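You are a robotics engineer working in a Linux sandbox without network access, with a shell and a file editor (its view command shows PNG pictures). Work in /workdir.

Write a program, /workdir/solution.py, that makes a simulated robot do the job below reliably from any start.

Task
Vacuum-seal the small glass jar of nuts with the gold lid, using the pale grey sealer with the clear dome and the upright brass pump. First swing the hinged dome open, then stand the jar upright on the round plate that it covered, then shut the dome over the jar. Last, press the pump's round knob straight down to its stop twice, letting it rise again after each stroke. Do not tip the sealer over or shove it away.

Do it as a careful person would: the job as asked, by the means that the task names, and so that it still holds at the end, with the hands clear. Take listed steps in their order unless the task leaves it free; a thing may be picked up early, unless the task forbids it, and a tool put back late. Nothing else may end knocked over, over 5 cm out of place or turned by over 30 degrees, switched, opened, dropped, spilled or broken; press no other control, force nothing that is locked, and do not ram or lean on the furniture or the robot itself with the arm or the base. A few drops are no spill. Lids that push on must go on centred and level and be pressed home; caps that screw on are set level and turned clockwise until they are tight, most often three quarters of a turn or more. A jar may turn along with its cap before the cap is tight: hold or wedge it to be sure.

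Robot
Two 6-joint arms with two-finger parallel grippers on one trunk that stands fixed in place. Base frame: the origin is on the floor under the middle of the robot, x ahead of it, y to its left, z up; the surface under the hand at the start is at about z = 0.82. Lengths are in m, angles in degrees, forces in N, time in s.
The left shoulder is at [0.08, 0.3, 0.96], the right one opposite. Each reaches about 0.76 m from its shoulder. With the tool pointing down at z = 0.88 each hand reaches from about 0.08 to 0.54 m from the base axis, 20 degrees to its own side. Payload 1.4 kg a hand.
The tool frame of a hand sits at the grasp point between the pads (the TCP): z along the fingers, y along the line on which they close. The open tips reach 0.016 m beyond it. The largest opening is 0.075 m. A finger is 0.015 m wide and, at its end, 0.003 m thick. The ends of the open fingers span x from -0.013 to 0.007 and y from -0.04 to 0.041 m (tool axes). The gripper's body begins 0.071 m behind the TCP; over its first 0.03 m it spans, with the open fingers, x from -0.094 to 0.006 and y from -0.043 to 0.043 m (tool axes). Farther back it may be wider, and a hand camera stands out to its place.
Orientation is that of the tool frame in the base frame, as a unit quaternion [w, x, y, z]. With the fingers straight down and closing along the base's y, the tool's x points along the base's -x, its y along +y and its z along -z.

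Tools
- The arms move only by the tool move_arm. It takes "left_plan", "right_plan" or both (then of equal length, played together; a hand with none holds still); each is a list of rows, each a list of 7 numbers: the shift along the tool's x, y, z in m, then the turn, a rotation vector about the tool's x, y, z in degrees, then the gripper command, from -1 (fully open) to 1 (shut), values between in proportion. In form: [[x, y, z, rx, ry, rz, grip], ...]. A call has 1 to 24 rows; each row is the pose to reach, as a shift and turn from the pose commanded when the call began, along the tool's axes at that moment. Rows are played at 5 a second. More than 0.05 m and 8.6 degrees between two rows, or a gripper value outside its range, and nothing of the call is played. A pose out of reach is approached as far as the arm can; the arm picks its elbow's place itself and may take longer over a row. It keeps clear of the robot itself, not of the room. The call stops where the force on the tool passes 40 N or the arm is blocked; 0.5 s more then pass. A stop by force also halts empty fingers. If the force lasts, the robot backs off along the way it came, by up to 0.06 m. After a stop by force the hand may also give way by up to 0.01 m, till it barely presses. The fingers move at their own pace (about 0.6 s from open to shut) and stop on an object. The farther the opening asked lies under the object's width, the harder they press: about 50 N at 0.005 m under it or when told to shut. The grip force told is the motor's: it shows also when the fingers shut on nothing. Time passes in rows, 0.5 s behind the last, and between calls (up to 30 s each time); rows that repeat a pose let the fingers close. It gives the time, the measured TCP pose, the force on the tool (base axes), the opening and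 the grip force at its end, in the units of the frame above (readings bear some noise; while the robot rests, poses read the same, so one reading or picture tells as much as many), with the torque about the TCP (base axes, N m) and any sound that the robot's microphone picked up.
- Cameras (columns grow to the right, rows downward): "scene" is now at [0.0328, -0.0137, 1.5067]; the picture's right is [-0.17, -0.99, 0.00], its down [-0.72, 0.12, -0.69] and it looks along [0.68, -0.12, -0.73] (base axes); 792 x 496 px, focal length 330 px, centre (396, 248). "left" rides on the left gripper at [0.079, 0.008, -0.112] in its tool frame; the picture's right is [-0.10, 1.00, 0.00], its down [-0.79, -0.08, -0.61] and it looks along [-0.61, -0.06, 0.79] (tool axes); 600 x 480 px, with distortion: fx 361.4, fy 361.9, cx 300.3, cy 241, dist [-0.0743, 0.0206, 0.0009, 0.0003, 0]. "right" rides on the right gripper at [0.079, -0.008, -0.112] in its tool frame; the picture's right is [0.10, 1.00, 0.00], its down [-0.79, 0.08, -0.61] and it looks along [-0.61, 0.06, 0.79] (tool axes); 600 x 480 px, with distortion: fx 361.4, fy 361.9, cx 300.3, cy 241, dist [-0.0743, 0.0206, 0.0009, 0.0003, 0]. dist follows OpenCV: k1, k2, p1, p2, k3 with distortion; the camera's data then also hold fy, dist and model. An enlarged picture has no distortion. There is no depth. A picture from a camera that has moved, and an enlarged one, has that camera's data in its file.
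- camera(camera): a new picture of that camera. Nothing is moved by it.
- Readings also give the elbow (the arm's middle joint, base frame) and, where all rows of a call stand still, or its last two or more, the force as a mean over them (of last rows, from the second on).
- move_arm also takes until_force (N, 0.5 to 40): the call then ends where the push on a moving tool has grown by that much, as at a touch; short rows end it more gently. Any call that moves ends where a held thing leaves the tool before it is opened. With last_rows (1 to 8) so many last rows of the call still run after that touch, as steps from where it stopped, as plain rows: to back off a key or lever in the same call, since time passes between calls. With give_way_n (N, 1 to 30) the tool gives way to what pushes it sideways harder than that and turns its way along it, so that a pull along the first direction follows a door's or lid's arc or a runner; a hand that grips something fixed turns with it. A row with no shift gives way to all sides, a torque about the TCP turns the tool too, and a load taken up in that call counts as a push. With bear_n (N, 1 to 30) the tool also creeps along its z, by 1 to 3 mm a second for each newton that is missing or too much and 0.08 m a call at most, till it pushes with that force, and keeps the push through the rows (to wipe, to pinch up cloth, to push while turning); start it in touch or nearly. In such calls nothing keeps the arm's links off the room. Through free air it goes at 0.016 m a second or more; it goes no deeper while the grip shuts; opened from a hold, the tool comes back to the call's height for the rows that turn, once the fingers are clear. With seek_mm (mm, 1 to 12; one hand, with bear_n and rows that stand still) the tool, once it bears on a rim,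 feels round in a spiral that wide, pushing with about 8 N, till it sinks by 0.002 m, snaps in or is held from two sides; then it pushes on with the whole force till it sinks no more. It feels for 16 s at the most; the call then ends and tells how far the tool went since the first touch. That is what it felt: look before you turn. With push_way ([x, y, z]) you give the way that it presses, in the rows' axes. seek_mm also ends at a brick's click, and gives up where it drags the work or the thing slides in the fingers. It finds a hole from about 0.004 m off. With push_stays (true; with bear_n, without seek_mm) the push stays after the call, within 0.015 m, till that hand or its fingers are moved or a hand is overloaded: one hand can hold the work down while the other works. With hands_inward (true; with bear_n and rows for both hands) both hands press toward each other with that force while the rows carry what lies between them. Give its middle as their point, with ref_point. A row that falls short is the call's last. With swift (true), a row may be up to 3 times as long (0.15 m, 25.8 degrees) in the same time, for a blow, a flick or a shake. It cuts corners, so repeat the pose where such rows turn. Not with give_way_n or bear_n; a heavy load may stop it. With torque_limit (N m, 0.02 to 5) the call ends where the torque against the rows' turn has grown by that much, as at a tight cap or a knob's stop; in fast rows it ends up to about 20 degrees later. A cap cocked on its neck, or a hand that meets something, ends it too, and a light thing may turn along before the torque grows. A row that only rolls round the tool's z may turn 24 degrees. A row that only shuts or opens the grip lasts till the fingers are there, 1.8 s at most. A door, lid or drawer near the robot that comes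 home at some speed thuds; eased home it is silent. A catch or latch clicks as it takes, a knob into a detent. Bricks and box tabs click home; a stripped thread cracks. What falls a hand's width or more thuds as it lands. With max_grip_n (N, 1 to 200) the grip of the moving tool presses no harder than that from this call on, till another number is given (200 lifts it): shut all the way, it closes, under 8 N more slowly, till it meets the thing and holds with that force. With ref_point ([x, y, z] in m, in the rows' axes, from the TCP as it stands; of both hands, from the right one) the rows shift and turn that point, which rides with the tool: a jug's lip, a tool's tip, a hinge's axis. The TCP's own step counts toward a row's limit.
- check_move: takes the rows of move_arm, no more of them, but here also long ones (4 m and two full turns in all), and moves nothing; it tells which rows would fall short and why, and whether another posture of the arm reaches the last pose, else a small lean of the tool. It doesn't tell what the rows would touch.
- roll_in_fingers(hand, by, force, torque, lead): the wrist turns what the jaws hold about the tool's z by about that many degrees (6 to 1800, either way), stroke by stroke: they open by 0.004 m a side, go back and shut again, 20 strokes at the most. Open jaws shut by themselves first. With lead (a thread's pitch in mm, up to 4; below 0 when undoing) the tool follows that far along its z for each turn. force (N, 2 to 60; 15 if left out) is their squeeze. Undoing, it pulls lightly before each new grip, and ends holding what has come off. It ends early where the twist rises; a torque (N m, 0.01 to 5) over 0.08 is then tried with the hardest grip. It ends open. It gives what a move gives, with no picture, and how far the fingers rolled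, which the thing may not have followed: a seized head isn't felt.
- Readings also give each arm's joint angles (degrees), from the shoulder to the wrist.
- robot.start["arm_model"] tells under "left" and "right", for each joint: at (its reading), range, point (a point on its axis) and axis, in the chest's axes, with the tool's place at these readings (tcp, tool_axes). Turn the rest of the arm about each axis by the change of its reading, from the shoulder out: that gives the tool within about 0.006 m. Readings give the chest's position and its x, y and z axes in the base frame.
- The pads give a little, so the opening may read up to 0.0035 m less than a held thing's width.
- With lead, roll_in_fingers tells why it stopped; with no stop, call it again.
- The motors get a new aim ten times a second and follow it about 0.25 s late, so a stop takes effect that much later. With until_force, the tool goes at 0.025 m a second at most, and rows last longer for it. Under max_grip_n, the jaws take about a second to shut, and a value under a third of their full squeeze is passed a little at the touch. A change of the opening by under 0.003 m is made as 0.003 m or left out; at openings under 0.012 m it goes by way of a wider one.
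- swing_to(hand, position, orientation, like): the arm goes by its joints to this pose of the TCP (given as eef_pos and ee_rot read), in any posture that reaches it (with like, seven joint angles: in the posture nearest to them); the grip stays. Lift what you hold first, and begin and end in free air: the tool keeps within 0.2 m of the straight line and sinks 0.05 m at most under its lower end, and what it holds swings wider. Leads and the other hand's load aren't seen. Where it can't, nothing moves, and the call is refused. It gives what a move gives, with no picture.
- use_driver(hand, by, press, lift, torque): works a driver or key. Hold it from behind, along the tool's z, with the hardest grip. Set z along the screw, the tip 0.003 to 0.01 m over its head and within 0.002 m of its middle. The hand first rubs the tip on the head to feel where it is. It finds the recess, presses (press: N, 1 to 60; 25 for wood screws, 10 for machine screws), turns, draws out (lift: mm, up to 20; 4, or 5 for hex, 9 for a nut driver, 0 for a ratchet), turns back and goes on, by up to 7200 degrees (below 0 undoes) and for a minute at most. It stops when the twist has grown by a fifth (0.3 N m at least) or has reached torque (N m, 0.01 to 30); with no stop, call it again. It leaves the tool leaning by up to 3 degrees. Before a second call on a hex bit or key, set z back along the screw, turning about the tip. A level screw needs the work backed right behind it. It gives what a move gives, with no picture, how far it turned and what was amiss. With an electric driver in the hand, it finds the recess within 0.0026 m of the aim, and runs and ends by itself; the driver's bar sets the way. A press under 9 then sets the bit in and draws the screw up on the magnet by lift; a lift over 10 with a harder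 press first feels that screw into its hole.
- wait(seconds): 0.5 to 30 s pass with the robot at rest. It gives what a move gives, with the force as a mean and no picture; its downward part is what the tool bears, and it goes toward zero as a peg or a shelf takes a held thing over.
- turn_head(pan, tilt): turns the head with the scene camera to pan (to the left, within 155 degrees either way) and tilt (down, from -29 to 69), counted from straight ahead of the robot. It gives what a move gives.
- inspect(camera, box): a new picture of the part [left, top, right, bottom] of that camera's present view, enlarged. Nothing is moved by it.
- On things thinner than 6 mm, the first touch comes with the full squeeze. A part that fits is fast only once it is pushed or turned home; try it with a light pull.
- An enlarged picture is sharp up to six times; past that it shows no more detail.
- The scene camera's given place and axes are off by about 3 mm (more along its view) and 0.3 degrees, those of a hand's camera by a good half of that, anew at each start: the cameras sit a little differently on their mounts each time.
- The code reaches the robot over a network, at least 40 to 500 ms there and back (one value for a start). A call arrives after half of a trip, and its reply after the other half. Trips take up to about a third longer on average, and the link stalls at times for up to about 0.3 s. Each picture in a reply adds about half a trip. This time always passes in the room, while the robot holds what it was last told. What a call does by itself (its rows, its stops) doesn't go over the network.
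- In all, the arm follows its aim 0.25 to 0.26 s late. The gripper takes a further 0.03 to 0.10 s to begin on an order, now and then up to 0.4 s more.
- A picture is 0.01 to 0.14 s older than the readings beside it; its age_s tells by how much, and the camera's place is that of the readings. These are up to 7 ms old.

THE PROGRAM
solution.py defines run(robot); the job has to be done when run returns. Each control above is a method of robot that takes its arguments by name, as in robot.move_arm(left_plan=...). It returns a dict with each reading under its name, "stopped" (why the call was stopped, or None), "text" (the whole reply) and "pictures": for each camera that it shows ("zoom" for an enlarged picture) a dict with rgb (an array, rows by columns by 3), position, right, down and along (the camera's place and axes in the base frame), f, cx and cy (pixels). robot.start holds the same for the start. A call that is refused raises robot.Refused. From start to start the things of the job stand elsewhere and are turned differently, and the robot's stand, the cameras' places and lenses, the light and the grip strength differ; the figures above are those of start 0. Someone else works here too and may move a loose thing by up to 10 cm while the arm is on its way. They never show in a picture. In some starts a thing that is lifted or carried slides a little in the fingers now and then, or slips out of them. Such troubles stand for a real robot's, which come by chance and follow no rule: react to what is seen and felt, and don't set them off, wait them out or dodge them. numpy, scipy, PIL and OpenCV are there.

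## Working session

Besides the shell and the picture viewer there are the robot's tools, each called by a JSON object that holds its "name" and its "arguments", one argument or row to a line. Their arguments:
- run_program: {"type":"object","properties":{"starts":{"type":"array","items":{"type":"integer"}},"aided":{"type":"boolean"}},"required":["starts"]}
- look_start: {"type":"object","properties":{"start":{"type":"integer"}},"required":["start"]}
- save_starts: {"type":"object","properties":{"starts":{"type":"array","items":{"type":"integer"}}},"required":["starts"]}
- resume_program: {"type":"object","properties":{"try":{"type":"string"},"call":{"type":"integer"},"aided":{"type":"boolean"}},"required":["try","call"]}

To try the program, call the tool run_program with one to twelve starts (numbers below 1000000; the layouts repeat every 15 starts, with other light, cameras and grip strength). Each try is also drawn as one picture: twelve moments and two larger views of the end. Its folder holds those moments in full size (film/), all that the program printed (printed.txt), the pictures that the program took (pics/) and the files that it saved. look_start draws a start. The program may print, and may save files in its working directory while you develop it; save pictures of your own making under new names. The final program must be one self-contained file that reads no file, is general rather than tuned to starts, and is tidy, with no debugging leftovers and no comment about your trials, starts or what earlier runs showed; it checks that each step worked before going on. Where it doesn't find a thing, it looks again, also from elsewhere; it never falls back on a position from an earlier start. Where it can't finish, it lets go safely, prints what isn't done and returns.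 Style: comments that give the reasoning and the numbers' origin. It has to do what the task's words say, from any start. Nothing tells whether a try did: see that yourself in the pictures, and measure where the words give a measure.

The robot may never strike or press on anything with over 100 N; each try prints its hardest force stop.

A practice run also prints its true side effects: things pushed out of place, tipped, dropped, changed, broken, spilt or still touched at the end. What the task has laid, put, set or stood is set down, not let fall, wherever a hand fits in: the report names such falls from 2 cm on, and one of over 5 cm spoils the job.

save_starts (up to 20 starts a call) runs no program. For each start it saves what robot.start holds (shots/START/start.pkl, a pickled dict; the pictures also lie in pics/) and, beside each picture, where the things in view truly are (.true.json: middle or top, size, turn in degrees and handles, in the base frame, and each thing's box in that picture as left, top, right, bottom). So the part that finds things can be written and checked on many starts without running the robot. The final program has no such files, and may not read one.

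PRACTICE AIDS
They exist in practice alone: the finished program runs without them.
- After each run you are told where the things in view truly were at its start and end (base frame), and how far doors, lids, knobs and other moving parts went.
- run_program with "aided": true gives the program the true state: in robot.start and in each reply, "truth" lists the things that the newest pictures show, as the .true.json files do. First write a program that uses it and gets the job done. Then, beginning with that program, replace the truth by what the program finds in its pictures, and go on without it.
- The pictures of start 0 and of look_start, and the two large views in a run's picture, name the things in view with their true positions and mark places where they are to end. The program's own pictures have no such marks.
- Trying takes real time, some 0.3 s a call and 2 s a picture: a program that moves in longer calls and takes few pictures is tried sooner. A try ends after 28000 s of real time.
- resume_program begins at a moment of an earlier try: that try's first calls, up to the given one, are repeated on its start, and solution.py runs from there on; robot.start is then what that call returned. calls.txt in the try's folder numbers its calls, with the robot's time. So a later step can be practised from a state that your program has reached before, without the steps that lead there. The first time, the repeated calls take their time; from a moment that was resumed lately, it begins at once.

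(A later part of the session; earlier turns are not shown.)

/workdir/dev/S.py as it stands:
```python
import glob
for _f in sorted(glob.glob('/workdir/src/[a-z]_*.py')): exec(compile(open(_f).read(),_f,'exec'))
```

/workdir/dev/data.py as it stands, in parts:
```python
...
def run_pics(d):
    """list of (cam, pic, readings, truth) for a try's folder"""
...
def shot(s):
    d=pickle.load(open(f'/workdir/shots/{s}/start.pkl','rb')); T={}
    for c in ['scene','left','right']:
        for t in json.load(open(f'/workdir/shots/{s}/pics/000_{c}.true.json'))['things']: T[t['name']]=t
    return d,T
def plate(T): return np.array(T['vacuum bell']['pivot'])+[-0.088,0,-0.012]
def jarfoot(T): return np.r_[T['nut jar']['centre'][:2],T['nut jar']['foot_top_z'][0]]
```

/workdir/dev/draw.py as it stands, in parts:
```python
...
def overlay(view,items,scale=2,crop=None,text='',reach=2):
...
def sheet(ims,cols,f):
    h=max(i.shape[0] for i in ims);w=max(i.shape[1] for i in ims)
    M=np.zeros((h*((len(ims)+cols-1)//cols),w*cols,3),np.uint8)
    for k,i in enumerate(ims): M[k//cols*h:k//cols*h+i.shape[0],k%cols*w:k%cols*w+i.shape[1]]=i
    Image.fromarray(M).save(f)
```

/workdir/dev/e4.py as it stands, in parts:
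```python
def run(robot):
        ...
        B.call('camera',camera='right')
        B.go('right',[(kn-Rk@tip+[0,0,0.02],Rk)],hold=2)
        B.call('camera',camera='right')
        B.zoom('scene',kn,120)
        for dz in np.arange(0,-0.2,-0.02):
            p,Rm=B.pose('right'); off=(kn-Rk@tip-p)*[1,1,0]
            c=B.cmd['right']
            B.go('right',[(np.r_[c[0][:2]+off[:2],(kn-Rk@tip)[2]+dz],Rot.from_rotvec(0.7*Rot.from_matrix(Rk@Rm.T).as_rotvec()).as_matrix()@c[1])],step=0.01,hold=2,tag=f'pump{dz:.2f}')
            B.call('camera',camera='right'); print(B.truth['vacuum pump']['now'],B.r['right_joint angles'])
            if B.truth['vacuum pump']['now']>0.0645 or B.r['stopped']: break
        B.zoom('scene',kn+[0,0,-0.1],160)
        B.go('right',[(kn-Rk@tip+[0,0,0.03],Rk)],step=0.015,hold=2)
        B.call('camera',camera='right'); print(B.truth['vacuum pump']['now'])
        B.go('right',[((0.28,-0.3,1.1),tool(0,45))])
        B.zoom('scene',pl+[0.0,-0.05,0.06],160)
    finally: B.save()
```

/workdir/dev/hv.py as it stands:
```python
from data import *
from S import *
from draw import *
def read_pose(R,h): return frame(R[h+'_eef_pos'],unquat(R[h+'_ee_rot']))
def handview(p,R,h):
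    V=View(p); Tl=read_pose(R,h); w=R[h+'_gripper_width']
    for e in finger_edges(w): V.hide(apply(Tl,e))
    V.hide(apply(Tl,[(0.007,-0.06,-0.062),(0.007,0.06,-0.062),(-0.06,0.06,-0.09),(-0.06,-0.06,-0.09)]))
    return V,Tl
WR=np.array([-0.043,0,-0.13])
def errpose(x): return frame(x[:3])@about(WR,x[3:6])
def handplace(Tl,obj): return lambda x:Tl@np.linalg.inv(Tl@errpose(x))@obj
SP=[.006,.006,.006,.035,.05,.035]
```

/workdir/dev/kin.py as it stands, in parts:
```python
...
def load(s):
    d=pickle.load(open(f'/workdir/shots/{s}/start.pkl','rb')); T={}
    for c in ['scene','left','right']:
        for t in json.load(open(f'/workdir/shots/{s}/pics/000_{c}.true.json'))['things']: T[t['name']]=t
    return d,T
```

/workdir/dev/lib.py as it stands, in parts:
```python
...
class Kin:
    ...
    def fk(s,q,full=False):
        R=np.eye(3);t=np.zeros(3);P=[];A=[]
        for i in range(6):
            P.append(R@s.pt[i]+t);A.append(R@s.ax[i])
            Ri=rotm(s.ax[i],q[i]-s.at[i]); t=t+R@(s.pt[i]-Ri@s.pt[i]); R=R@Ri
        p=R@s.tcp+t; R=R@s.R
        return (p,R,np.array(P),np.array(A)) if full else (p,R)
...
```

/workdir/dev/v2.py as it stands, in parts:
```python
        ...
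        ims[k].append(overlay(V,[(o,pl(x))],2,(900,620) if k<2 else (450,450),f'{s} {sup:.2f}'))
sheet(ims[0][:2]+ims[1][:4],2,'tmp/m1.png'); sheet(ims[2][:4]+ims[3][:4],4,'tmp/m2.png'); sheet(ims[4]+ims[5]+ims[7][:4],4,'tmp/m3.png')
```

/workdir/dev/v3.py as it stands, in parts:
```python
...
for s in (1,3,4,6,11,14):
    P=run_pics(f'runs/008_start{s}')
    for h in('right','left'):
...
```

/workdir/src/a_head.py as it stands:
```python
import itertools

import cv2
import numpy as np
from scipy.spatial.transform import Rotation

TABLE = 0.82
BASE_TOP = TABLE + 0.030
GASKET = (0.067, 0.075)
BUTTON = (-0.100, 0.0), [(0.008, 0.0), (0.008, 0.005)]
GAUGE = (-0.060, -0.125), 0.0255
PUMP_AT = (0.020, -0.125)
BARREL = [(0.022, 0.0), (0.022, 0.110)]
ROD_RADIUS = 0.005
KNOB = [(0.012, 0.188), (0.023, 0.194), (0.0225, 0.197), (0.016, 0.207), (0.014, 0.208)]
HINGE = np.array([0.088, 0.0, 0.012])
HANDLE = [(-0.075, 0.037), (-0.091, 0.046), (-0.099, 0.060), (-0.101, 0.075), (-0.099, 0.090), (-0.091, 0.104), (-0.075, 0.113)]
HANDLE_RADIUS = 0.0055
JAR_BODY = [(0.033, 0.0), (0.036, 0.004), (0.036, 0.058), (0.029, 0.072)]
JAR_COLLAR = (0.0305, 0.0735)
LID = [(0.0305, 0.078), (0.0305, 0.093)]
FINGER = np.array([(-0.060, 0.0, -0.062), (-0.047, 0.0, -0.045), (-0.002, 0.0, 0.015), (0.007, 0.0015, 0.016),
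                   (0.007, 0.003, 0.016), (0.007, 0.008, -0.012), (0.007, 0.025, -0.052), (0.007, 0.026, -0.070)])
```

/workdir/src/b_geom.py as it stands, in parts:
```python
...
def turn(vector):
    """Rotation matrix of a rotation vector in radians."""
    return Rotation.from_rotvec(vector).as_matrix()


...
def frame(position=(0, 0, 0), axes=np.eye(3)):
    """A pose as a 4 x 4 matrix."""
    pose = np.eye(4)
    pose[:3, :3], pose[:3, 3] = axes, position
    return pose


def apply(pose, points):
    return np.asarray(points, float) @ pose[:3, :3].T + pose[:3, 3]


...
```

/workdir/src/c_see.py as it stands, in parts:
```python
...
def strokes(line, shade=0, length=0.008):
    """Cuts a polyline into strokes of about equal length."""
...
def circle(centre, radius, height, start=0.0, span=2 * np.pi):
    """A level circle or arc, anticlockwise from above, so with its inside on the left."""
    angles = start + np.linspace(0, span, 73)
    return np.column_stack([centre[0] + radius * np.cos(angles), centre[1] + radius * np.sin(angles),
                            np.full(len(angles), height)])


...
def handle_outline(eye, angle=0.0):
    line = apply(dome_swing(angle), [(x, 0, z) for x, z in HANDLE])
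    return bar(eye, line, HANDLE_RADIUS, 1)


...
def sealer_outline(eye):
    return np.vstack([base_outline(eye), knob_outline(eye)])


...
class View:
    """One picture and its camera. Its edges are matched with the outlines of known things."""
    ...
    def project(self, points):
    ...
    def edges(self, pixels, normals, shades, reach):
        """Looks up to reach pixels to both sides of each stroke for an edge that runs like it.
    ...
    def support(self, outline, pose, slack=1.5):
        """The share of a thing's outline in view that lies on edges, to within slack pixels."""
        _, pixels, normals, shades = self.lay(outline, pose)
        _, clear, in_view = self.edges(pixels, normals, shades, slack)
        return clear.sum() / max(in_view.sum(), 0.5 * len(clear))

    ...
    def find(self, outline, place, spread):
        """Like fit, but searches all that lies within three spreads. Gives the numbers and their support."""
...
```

View /workdir/tmp/m1.png

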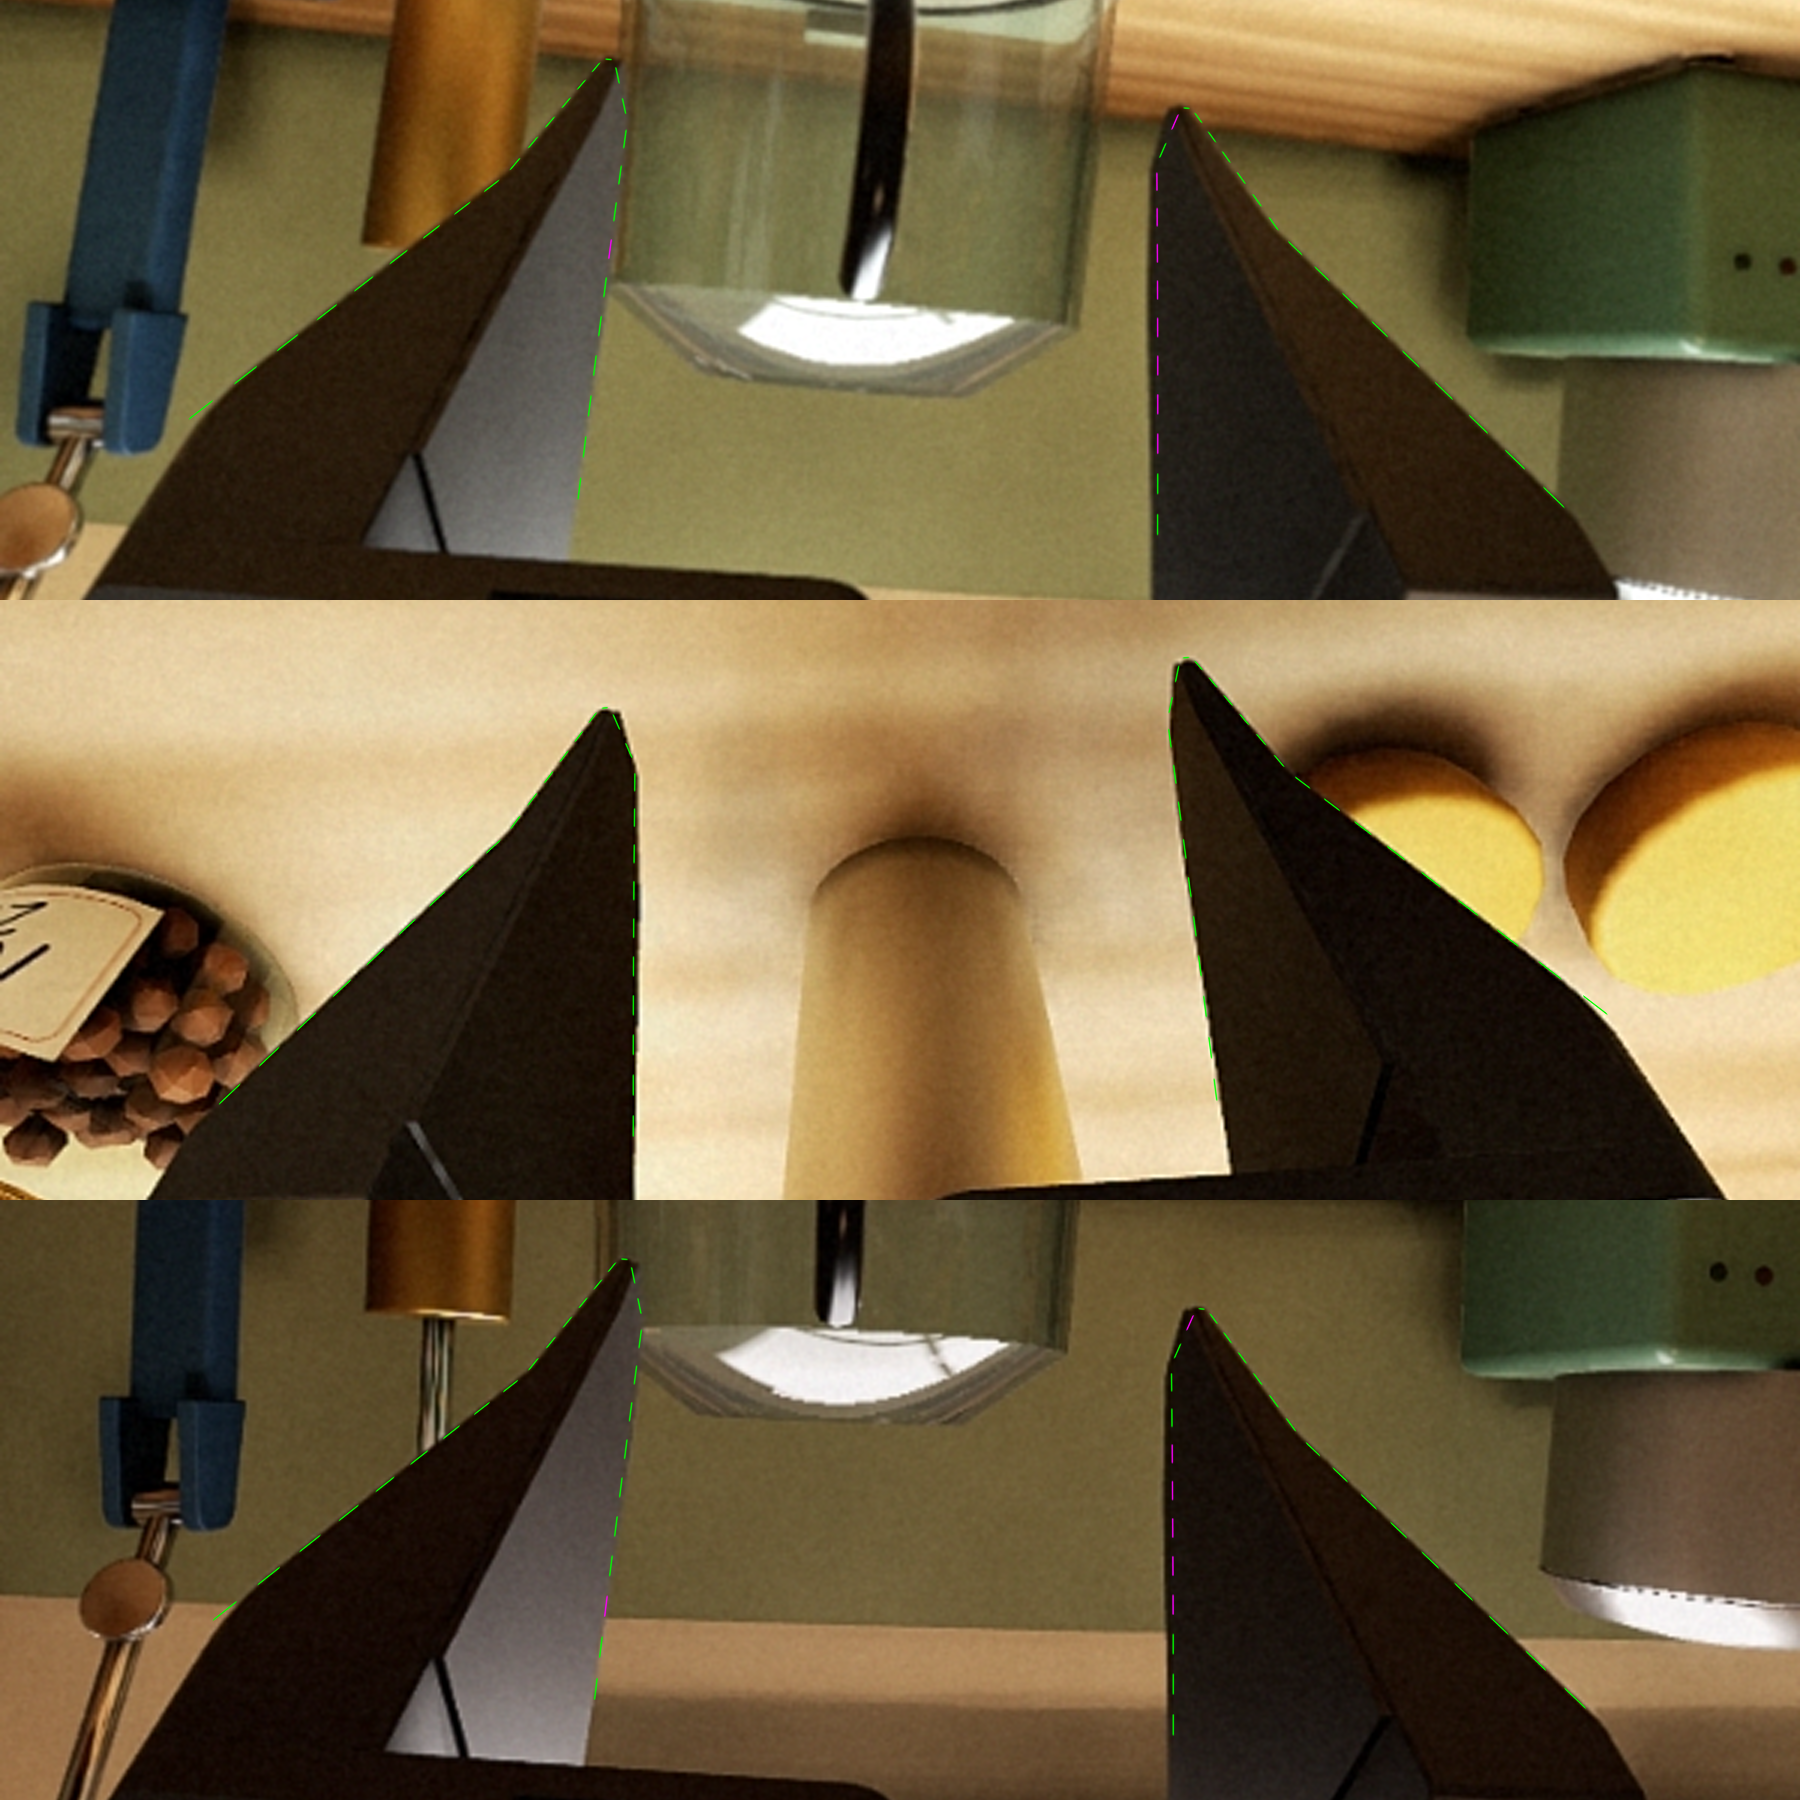

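```bash
cd /workdir; cat > dev/bundle.py <<'E'
import sys,time,pickle; sys.path.insert(0,'dev')
from hv import *
import S, kin
from scipy.spatial import cKDTree
G=dict(gi=67,go=75,gz=1,bx=-100,br=8,bh=5,ux=-60,uy=-125,ur=25.5,uz=1,px=20,py=-125,pr=22,ph=110,rod=5,
 k0r=12,k0z=188,k1r=23,k1z=194,k2r=22.5,k2z=197,k3r=16,k3z=207,k4r=14,k4z=208,hr=5.5,hx=-101,
 j0=33,j1z=4,jr=36,j2z=58,j3r=29,cr=30.5,cz=73.5,lr=30.5,l0=78,l1=93)
FIX={'bx','px','py','l1'}
def setg(G):
    g={k:v/1000 for k,v in G.items()}; globals().update({'_'+k:v for k,v in g.items()})
    S.GASKET=(_gi,_go); S.BUTTON=((_bx,0),[(_br,0),(_br,_bh)]); S.GAUGE=((_ux,_uy),_ur); S.PUMP_AT=(_px,_py)
    S.BARREL=[(_pr,0),(_pr,_ph)]; S.ROD_RADIUS=_rod
    S.KNOB=[(_k0r,_k0z),(_k1r,_k1z),(_k2r,_k2z),(_k3r,_k3z),(_k4r,_k4z)]; S.HANDLE_RADIUS=_hr
    S.HANDLE=[(x+(_hx+0.101),z) for x,z in [(-0.091, 0.046), (-0.099, 0.060), (-0.101, 0.075), (-0.099, 0.090), (-0.091, 0.104)]]
    S.JAR_BODY=[(_j0,0),(_jr,_j1z),(_jr,_j2z),(_j3r,0.072)]; S.JAR_COLLAR=(_cr,_cz); S.LID=[(_lr,_l0),(_lr,_l1)]
setg(G)
so=lambda e:np.vstack([sealer_outline(e),handle_outline(e)])
views=[]
def fing(w):
    def o(eye):
        r=[]
        for sgn in(1,-1):
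            L=(S.FINGER+[0,w/2,0])*[1,sgn,1]
            r+=[strokes([L[2]+(L[1]-L[2])*0.7,L[2]],0,0.005)]+[strokes(L[i:i+2],0,0.005) for i in(2,3,4,5)]
        return np.vstack(r)
    return o
for s in (1,3,4,6,11,14):
    P=run_pics(f'runs/008_start{s}'); st=P[0][2]
    for k,(c,p,R,T) in enumerate(P[4:]):
        k-=2
        if k<0:
            V=View(p); o,obj=(so,frame(plate(T))) if k==-2 else (jar_outline,frame(jarfoot(T)))
            cam=frame(V.eye,V.axes.T)
            place=(lambda cam,obj:lambda x:cam@np.linalg.inv(cam@frame(x[:3],turn(x[3:6])))@obj)(cam,obj)
            sp=np.array([.003,.003,.008,.005,.005,.005])
            x,sup=V.find(o,place,sp)
            views.append(dict(V=V,o=o,place=place,key=(s,'scene'),sp=sp,x=x,res=np.array([.0003,.0003,.0005,1e-4,1e-4,1e-4]),k=k)); continue
        V,Tl=handview(p,R,c)
        o,obj=(so,frame(plate(T))) if k<2 else (knob_outline,frame(plate(T))) if k<4 else (jar_outline,frame(jarfoot(T)))
        K=kin.Kin(st,c); q=np.radians(np.array(R[c+'_joint angles'])[[0,1,3,4,5,6]])
        pp,RR,Pj,A=K.fk(q,True)
        J=np.vstack([RR.T@np.cross(A,pp+RR@WR-Pj).T,RR.T@A.T])
        pl=handplace(Tl,obj); x,sup=V.find(o,pl,SP)
        views.append(dict(V=V,o=o,place=pl,key=(s,c),sp=np.array(SP),x=x,J=J,res=np.array([.002,.002,.002,.008,.008,.008]),k=k,q=q))
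keys=sorted({v['key'] for v in views}); names=[n for n in G if n not in FIX]; G0=dict(G)
ng=len(names)
for it,reach in enumerate((4,3,2,2,2,2)):
    n=ng+9*len(keys)+6*len(views); H=np.zeros((n,n)); b=np.zeros(n)
    for i,nm in enumerate(names): H[i,i]+=1/2.0**2; b[i]+=(G0[nm]-G[nm])/2.0**2
    for i,k in enumerate(keys):
        sp=np.r_[.003,.003,.008,.005,.005,.005,1e-5,1e-5,1e-5] if k[1]=='scene' else np.r_[np.radians([1,1,1,2.5,2.5,2.5]),.002,.002,.002]
        H[ng+9*i:ng+9*i+9,ng+9*i:ng+9*i+9]+=np.diag(1/sp**2)
    for vi,v in enumerate(views):
        V=v['V']; x=v['x']; pose=v['place'](x)
        ends,px,nr,sh=V.lay(v['o'],pose); off,cl,_=V.edges(px,nr,sh,reach*(1.5 if v['k']<0 else 1)); mid=px.mean(1)
        Jx=np.column_stack([((V.project(apply(v['place'](x+d),ends))-px).mean(1)*nr).sum(1)/d.sum() for d in np.diag(v['sp']/100)])
        Jg=np.zeros((len(mid),ng))
        for gi,nm in enumerate(names):
            if (nm[0] in 'jcl')!=(v['o'] is jar_outline): continue
            setg({**G,nm:G[nm]+0.2}); _,p2,n2,_=V.lay(v['o'],pose); m2=p2.mean(1)
            if len(m2)==len(mid) and np.abs(m2-mid).max()<3: j=np.arange(len(mid))
            else: j=cKDTree(np.c_[m2,n2*10]).query(np.c_[mid,nr*10])[1]
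            Jg[:,gi]=np.clip(((m2[j]-mid)*(n2[j]+nr)/2).sum(1)/0.2,-5,5)
        setg(G)
        w=cl/(1+(2*off/reach)**2)**2/1.5**2
        o0=ng+9*len(keys)+6*vi; idx=np.r_[np.arange(ng),o0+np.arange(6)]; Jf=np.c_[Jg,Jx]
        H[np.ix_(idx,idx)]+=(Jf.T*w)@Jf; b[idx]+=(Jf.T*w)@(off+Jx@x)
        ki=keys.index(v['key']); B=np.c_[v.get('J',np.eye(6)),np.r_[np.eye(3),np.zeros((3,3))]]; v['B']=B
        idx=np.r_[ng+9*ki+np.arange(9),o0+np.arange(6)]; C=np.c_[-B,np.eye(6)]/v['res'][:,None]
        H[np.ix_(idx,idx)]+=C.T@C
    z=np.linalg.solve(H,b)
    for i,nm in enumerate(names): G[nm]+=z[i]
    setg(G)
    for vi,v in enumerate(views): v['x']=z[ng+9*len(keys)+6*vi:][:6]
    print(it,np.mean([v['V'].support(v['o'],v['place'](v['x'])) for v in views]))
print({k:round(float(x),1) for k,x in G.items()})
for i,k in enumerate(keys):
    d=z[ng+9*i:ng+9*i+9]
    print(k,(np.degrees(d[:6]).round(1),(d[6:]*1000).round(1)) if k[1]!='scene' else ((d[:3]*1000).round(1),np.degrees(d[3:6]).round(2)))
    if k[1]!='scene': print('    resid',*[f"{((v['x']-v['B']@d)*[1e3,1e3,1e3,57,57,57]).round(1)}" for v in views if v['key']==k])
ims=[overlay(v['V'],[(v['o'],v['place'](v['x']))],2,(900,992)) for v in views if v['k']==-2][:2]
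sheet(ims,2,'tmp/m1.png')
sheet([overlay(v['V'],[(v['o'],v['place'](v['x']))],4,(600,500)) for v in views if v['k']==3],3,'tmp/m2.png')
E
time python3 dev/bundle.py
```

```text
0 0.8714509118596913
1 0.8791383954157467
2 0.8809226852683836
3 0.8807534580993843
4 0.8816304961748478
5 0.8780406638406281
{'gi': 67.6, 'go': 76.2, 'gz': 1.0, 'bx': -100.0, 'br': 7.8, 'bh': 5.2, 'ux': -60.0, 'uy': -124.9, 'ur': 24.8, 'uz': 1.0, 'px': 20.0, 'py': -125.0, 'pr': 21.6, 'ph': 109.5, 'rod': 4.8, 'k0r': 12.0, 'k0z': 185.7, 'k1r': 22.5, 'k1z': 192.1, 'k2r': 22.4, 'k2z': 195.0, 'k3r': 15.9, 'k3z': 205.6, 'k4r': 14.8, 'k4z': 206.3, 'hr': 4.9, 'hx': -100.5, 'j0': 29.8, 'j1z': 5.5, 'jr': 36.0, 'j2z': 56.5, 'j3r': 27.5, 'cr': 30.5, 'cz': 73.5, 'lr': 30.0, 'l0': 78.1, 'l1': 93.0}
(1, 'left') (array([-0.1,  0.2, -0.4,  0.1,  0.9, -0.3]), array([-0.5,  0.1,  0.4]))
    resid [ 0.3  0.2  0.3 -0.   0.  -0. ] [-0.8 -0.1  0.1 -0.   0.1  0. ]
(1, 'right') (array([-1. ,  0.7, -0.2,  2.4, -2.5, -1. ]), array([-0.2, -0.8,  1.8]))
    resid [-1.4 -0.1  0.6 -0.2 -0.2 -0.2] [-0.7  0.4  1.7 -0.5 -0.1 -0.2] [ 0.2  1.6  1.4 -0.3 -0.2  0.3] [-0.9  2.   1.3 -0.2 -0.3  0.2] [ 1.2 -1.5 -1.1  0.4  0.4 -0. ] [ 1.4 -3.1 -2.3  0.5  0.4 -0. ]
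(1, 'scene') (array([ 0.7,  0.8, -0.3]), array([-0.34,  0.08,  0.37]))
(3, 'left') (array([ 0.4,  0.3, -0.6,  2.4,  0.7, -2.5]), array([-0.9, -0.2,  0.2]))
    resid [-0.3 -0.2 -0.2  0.1  0.1 -0. ] [-0.6  0.   0.4 -0.1  0.1  0.1]
(3, 'right') (array([ 0.2,  0.7,  0. ,  1.7,  2.2, -1.4]), array([-0.6,  2.1,  2.1]))
    resid [-1.2 -0.7  1.   0.1 -0.4 -0. ] [-0.3  0.8  2.  -0.4 -0.2 -0.1] [ 0.9  1.9  0.2 -0.3  0.2  0.1] [ 0.6  2.5  0.4 -0.3  0.1  0.1] [-0.4 -0.9 -0.6  0.3  0.1 -0.1] [-0.2 -1.5 -0.9  0.2  0.   0. ]
(3, 'scene') (array([ 1.9, -1. ,  8.3]), array([0.1 , 0.02, 0.01]))
(4, 'right') (array([ 1.7, -2. ,  1.4, -2.8,  1.5,  0. ]), array([ 2.1, -1.3, -4.2]))
    resid [ 3.1  0.5 -2.3  0.2  0.   0.3] [ 1.7  0.5 -3.2  0.1 -0.   0. ] [-2.9 -3.  -1.7  0.5 -0.3 -0.3] [-1.6 -4.7 -2.8  0.6  0.  -0.4] [ 0.3  3.   1.9 -0.7  0.1  0.1] [ 1.5  2.3  3.9 -0.6  0.1  0.2]
(4, 'scene') (array([-1.3,  1. ,  0. ]), array([-0.04, -0.06,  0.18]))
(6, 'left') (array([ 0.2, -2.4,  0.6, -1.6, -2.6,  2.5]), array([ 1.7, -0.1, -2.5]))
    resid [-0.5  0.3 -0.7 -0.  -0.3 -0. ] [ 2.2 -0.4 -1.8  0.1  0.1 -0.1]
(6, 'right') (array([ 0.1, -0.8,  0.5, -0.6, -0.8, -0.9]), array([ 0.4, -0.4,  0.1]))
    resid [ 0.3 -0.3  0.5  0.  -0.2  0.3] [ 0.2 -0.6 -0.4 -0.2 -0.2 -0. ] [-0.8 -0.4  0.2  0.1 -0.1 -0.1] [-0.4 -0.4 -0.   0.1 -0.  -0.1] [ 0.4  0.5 -0.7 -0.   0.2 -0.1] [ 0.7  0.8  0.5 -0.1  0.3 -0.1]
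(6, 'scene') (array([ 2.2, -3.2,  1. ]), array([-0.02,  0.19,  0.02]))
(11, 'left') (array([-0.5, -1.6,  0.5, -0.7, -0.6,  2.1]), array([ 1. ,  0.3, -1.8]))
    resid [-0.4  0.1 -0.1 -0.  -0.2 -0. ] [ 1.3  0.1 -1.7  0.1  0.  -0.1]
(11, 'right') (array([ 1.1, -0.8,  0.5, -1.5,  1.7, -0.9]), array([ 0.1, -0.4, -1.7]))
    resid [ 1.2 -0.   0.6  0.2  0.   0.3] [ 0.5 -0.3 -1.2 -0.2 -0.1 -0. ] [-3.  -0.4 -1.6  0.1 -0.4 -0.1] [-2.9 -0.8 -2.6  0.1 -0.1 -0.1] [ 1.4  0.9  1.9 -0.2  0.2 -0. ] [ 3.1  0.2  1.2  0.1  0.5 -0.1]
(11, 'scene') (array([ 2.9, -2.8, -2.4]), array([0.17, 0.05, 0.21]))
(14, 'left') (array([ 0.2,  1.3, -0.4,  1.1,  0.8, -2. ]), array([-1.2, -0.1,  1.1]))
    resid [-0.7 -0.3  1.1 -0.   0.3  0.1] [-0.5  0.2 -0.1 -0.  -0.1  0. ]
(14, 'right') (array([ 0.3, -1.4,  1.1, -0.9, -0.6, -0.4]), array([ 1.2, -0.6, -1.8]))
    resid [ 0.  -0.2 -1.4 -0.1 -0.2  0.4] [ 0.  -0.3 -1.2 -0.2 -0.2  0.1] [-0.8 -1.   0.2  0.2 -0.2 -0. ] [-0.1 -1.6 -0.8  0.2  0.  -0.2] [ 0.2  1.6 -0.2 -0.2  0.2 -0.1] [ 1.8  1.   1.5 -0.1  0.4 -0.1]
(14, 'scene') (array([ 0.6, -2.4,  3.2]), array([0.3 , 0.11, 0.07]))
real	0m21.853s
user	0m21.572s
sys	0m0.476s
```

View /workdir/tmp/m2.png

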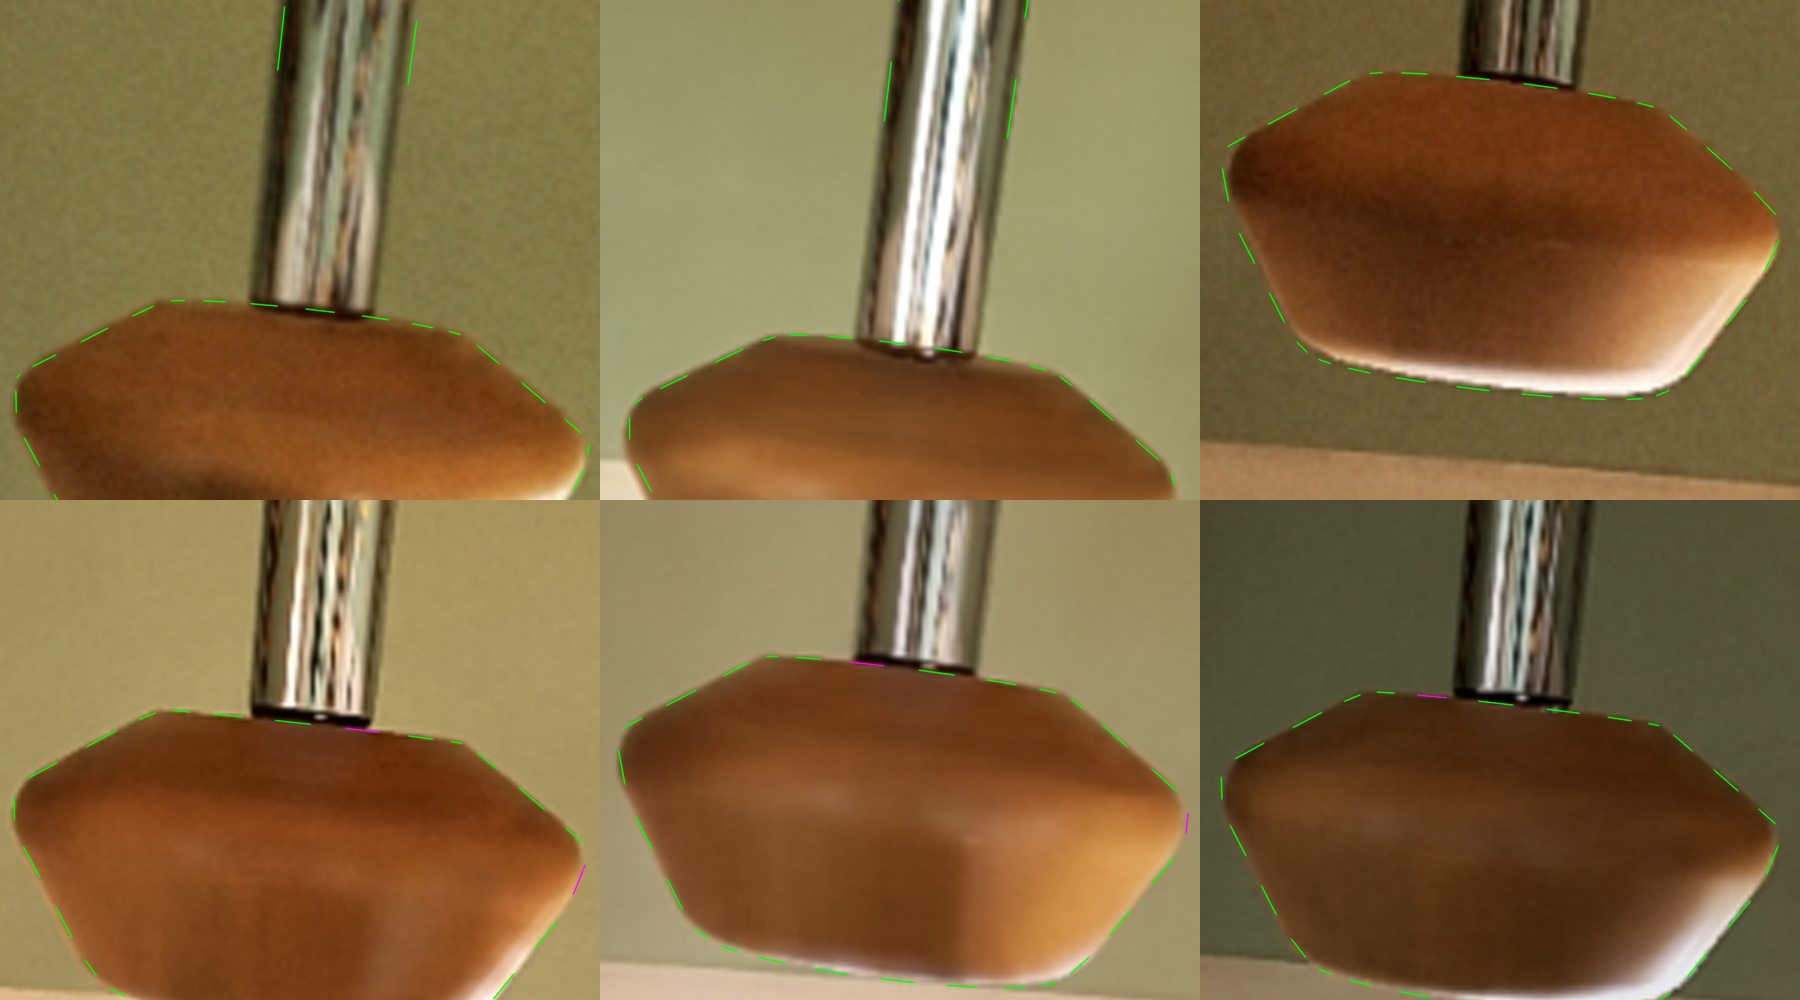

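```bash
cd /workdir; python3 - <<'E'
s=open('src/a_head.py').read()
import re
rep={'GASKET':'(0.0677, 0.076)','GAUGE':'(-0.060, -0.125), 0.025','BARREL':'[(0.0217, 0.0), (0.0217, 0.1095)]','ROD_RADIUS':'0.0048',
'KNOB':'[(0.012, 0.186), (0.0224, 0.192), (0.0224, 0.195), (0.015, 0.206)]','HANDLE_RADIUS':'0.005',
'HANDLE':'[(-0.0905, 0.046), (-0.0985, 0.060), (-0.1005, 0.075), (-0.0985, 0.090), (-0.0905, 0.104)]',
'JAR_BODY':'[(0.030, 0.0), (0.036, 0.0055), (0.036, 0.0565), (0.0275, 0.072)]','LID':'[(0.030, 0.078), (0.030, 0.093)]'}
for k,v in rep.items(): s=re.sub(rf'^{k} = .*$',f'{k} = {v}',s,flags=re.M)
open('src/a_head.py','w').write(s)
E
cat > dev/lay.py <<'E'
import sys; sys.path.insert(0,'dev')
from data import *
import cv2,json
from draw import sheet
ims=[]
for s in range(15):
    d,T=shot(s); things=[]
    for c in ['scene','left','right']: things+=json.load(open(f'/workdir/shots/{s}/pics/000_{c}.true.json'))['things']
    im=np.full((400,470,3),255,np.uint8); sc=520
    P=lambda x,y:(int(235-y*sc),int(400-(x-0.03)*sc))
    pl=plate(T); j=jarfoot(T)
    cv2.rectangle(im,P(pl[0]-0.115,pl[1]+0.09),P(pl[0]+0.095,pl[1]-0.17),(170,170,170),-1)
    cv2.circle(im,P(*pl[:2]),int(0.075*sc),(0,0,0),1); cv2.circle(im,P(pl[0]+0.02,pl[1]-0.125),int(0.022*sc),(200,150,0),-1)
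    for t in things:
        if 'size' in t and 'centre' in t: cv2.circle(im,P(*t['centre'][:2]),int(t['size'][0]/2*sc),(255,0,0) if 'jar' in t['name'] else (0,0,0) if t['size'][2]>0.05 else (230,200,0),-1)
    for y,col in((0.3,(0,160,0)),(-0.3,(0,0,255))):
        o=np.array([0.06,y]); cv2.circle(im,P(*o),4,col,-1)
        for c in(j[:2],pl[:2]):
            u=(c-o)/np.linalg.norm(c-o); n=np.array([-u[1],u[0]])
            pts=[c+0.012*u+0.041*n,c-0.045*u+0.063*n,c-0.08*u+0.063*n,c-0.1*u+0.025*n,c-0.16*u+0.025*n]
            pts+=[c+((p-c)@u)*u-((p-c)@n)*n for p in pts[::-1]]
            cv2.polylines(im,[np.array([P(*p) for p in pts])],False,col,1,cv2.LINE_AA)
        cv2.putText(im,f'{np.linalg.norm(j[:2]-o):.2f} {np.linalg.norm(pl[:2]-o):.2f}',(P(*o)[0]-40,P(*o)[1]-10),0,0.5,col,1)
    cv2.putText(im,str(s),(5,20),0,0.7,(0,0,0),2); ims.append(im)
sheet(ims,4,'tmp/m1.png')
E
python3 dev/lay.py
```

```text
(no output)
```

View /workdir/tmp/m1.png

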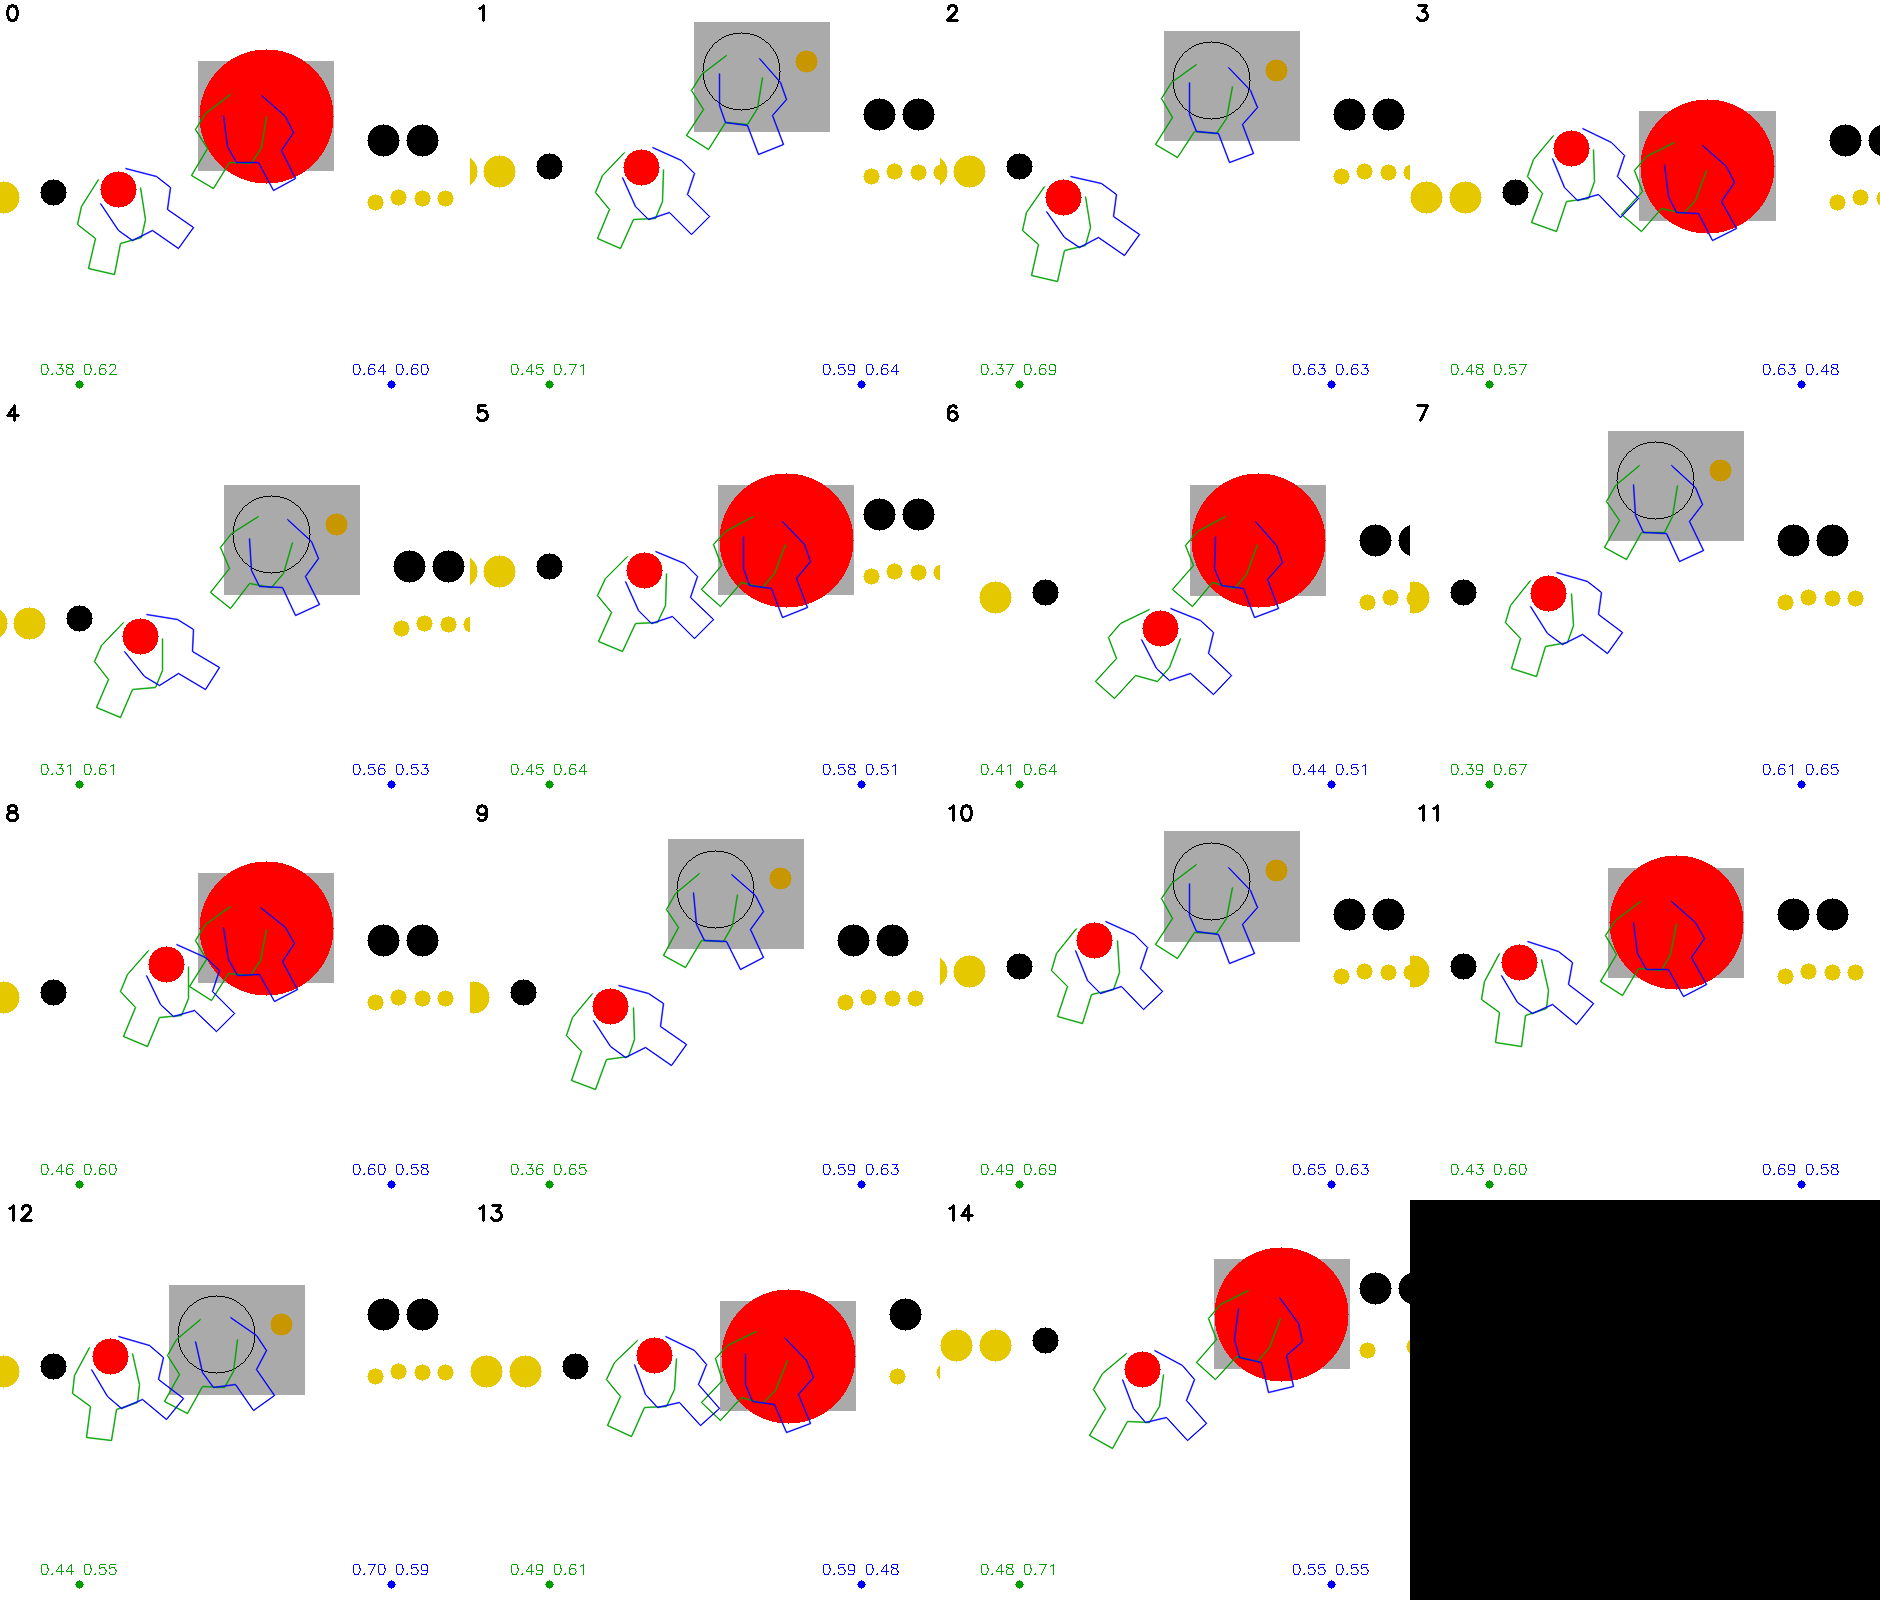

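```bash
cd /workdir; cat > dev/v4.py <<'E'
import sys; sys.path.insert(0,'dev')
from hv import *
ims=[]
def box(V,Tl,sgn,img,sc,o):
    cam=np.array([0.079,0.008*sgn,-0.112]); A=np.array([[-0.1*sgn,1,0],[-0.79,-0.08*sgn,-0.61],[-0.61,-0.06*sgn,0.79]])
    C=np.array([[a,b,c] for a in(-.021,.021) for b in(-.021,.021) for c in(-.025,0)])
    px=(V.project(apply(Tl,cam+C@A))+0.5-o)*sc
    for i in range(8):
        for j in range(i):
            if bin(i^j).count('1')==1: cv2.line(img,tuple(np.int32(px[i])),tuple(np.int32(px[j])),(0,255,0),1,cv2.LINE_AA)
for s in(6,14):
    P=run_pics(f'runs/008_start{s}')
    for c,p,R,T in(P[0],P[3]):
        V=View(p)
        for h,sgn in(('left',1),('right',-1)):
            Tl=read_pose(R,h); m=V.project(apply(Tl,[0.07,0,-0.112])); o=np.int32(np.clip(m-45,0,V.size-90))
            img=cv2.resize((255*(p['rgb'][o[1]:o[1]+90,o[0]:o[0]+90]/255)**0.6).astype(np.uint8),None,fx=5,fy=5,interpolation=cv2.INTER_CUBIC)
            box(V,Tl,sgn,img,5,o); ims.append(img)
sheet(ims,4,'tmp/m1.png')
E
python3 dev/v4.py; ls runs/003_start0/pics | grep png | tr '\n' ' '; ls runs/007_start0/pics | grep png | tr '\n' ' '
```

```text
000_left.png 000_right.png 000_scene.png 005_scene.png 006_zoom.png 010_left.png 011_zoom.png 013_left.png 017_right.png 019_right.png 022_right.png 023_scene.png 024_zoom.png 116_right.png 117_scene.png 120_right.png 124_right.png 127_right.png 128_scene.png 129_zoom.png 131_right.png 134_right.png 136_right.png 139_scene.png 140_zoom.png 
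```

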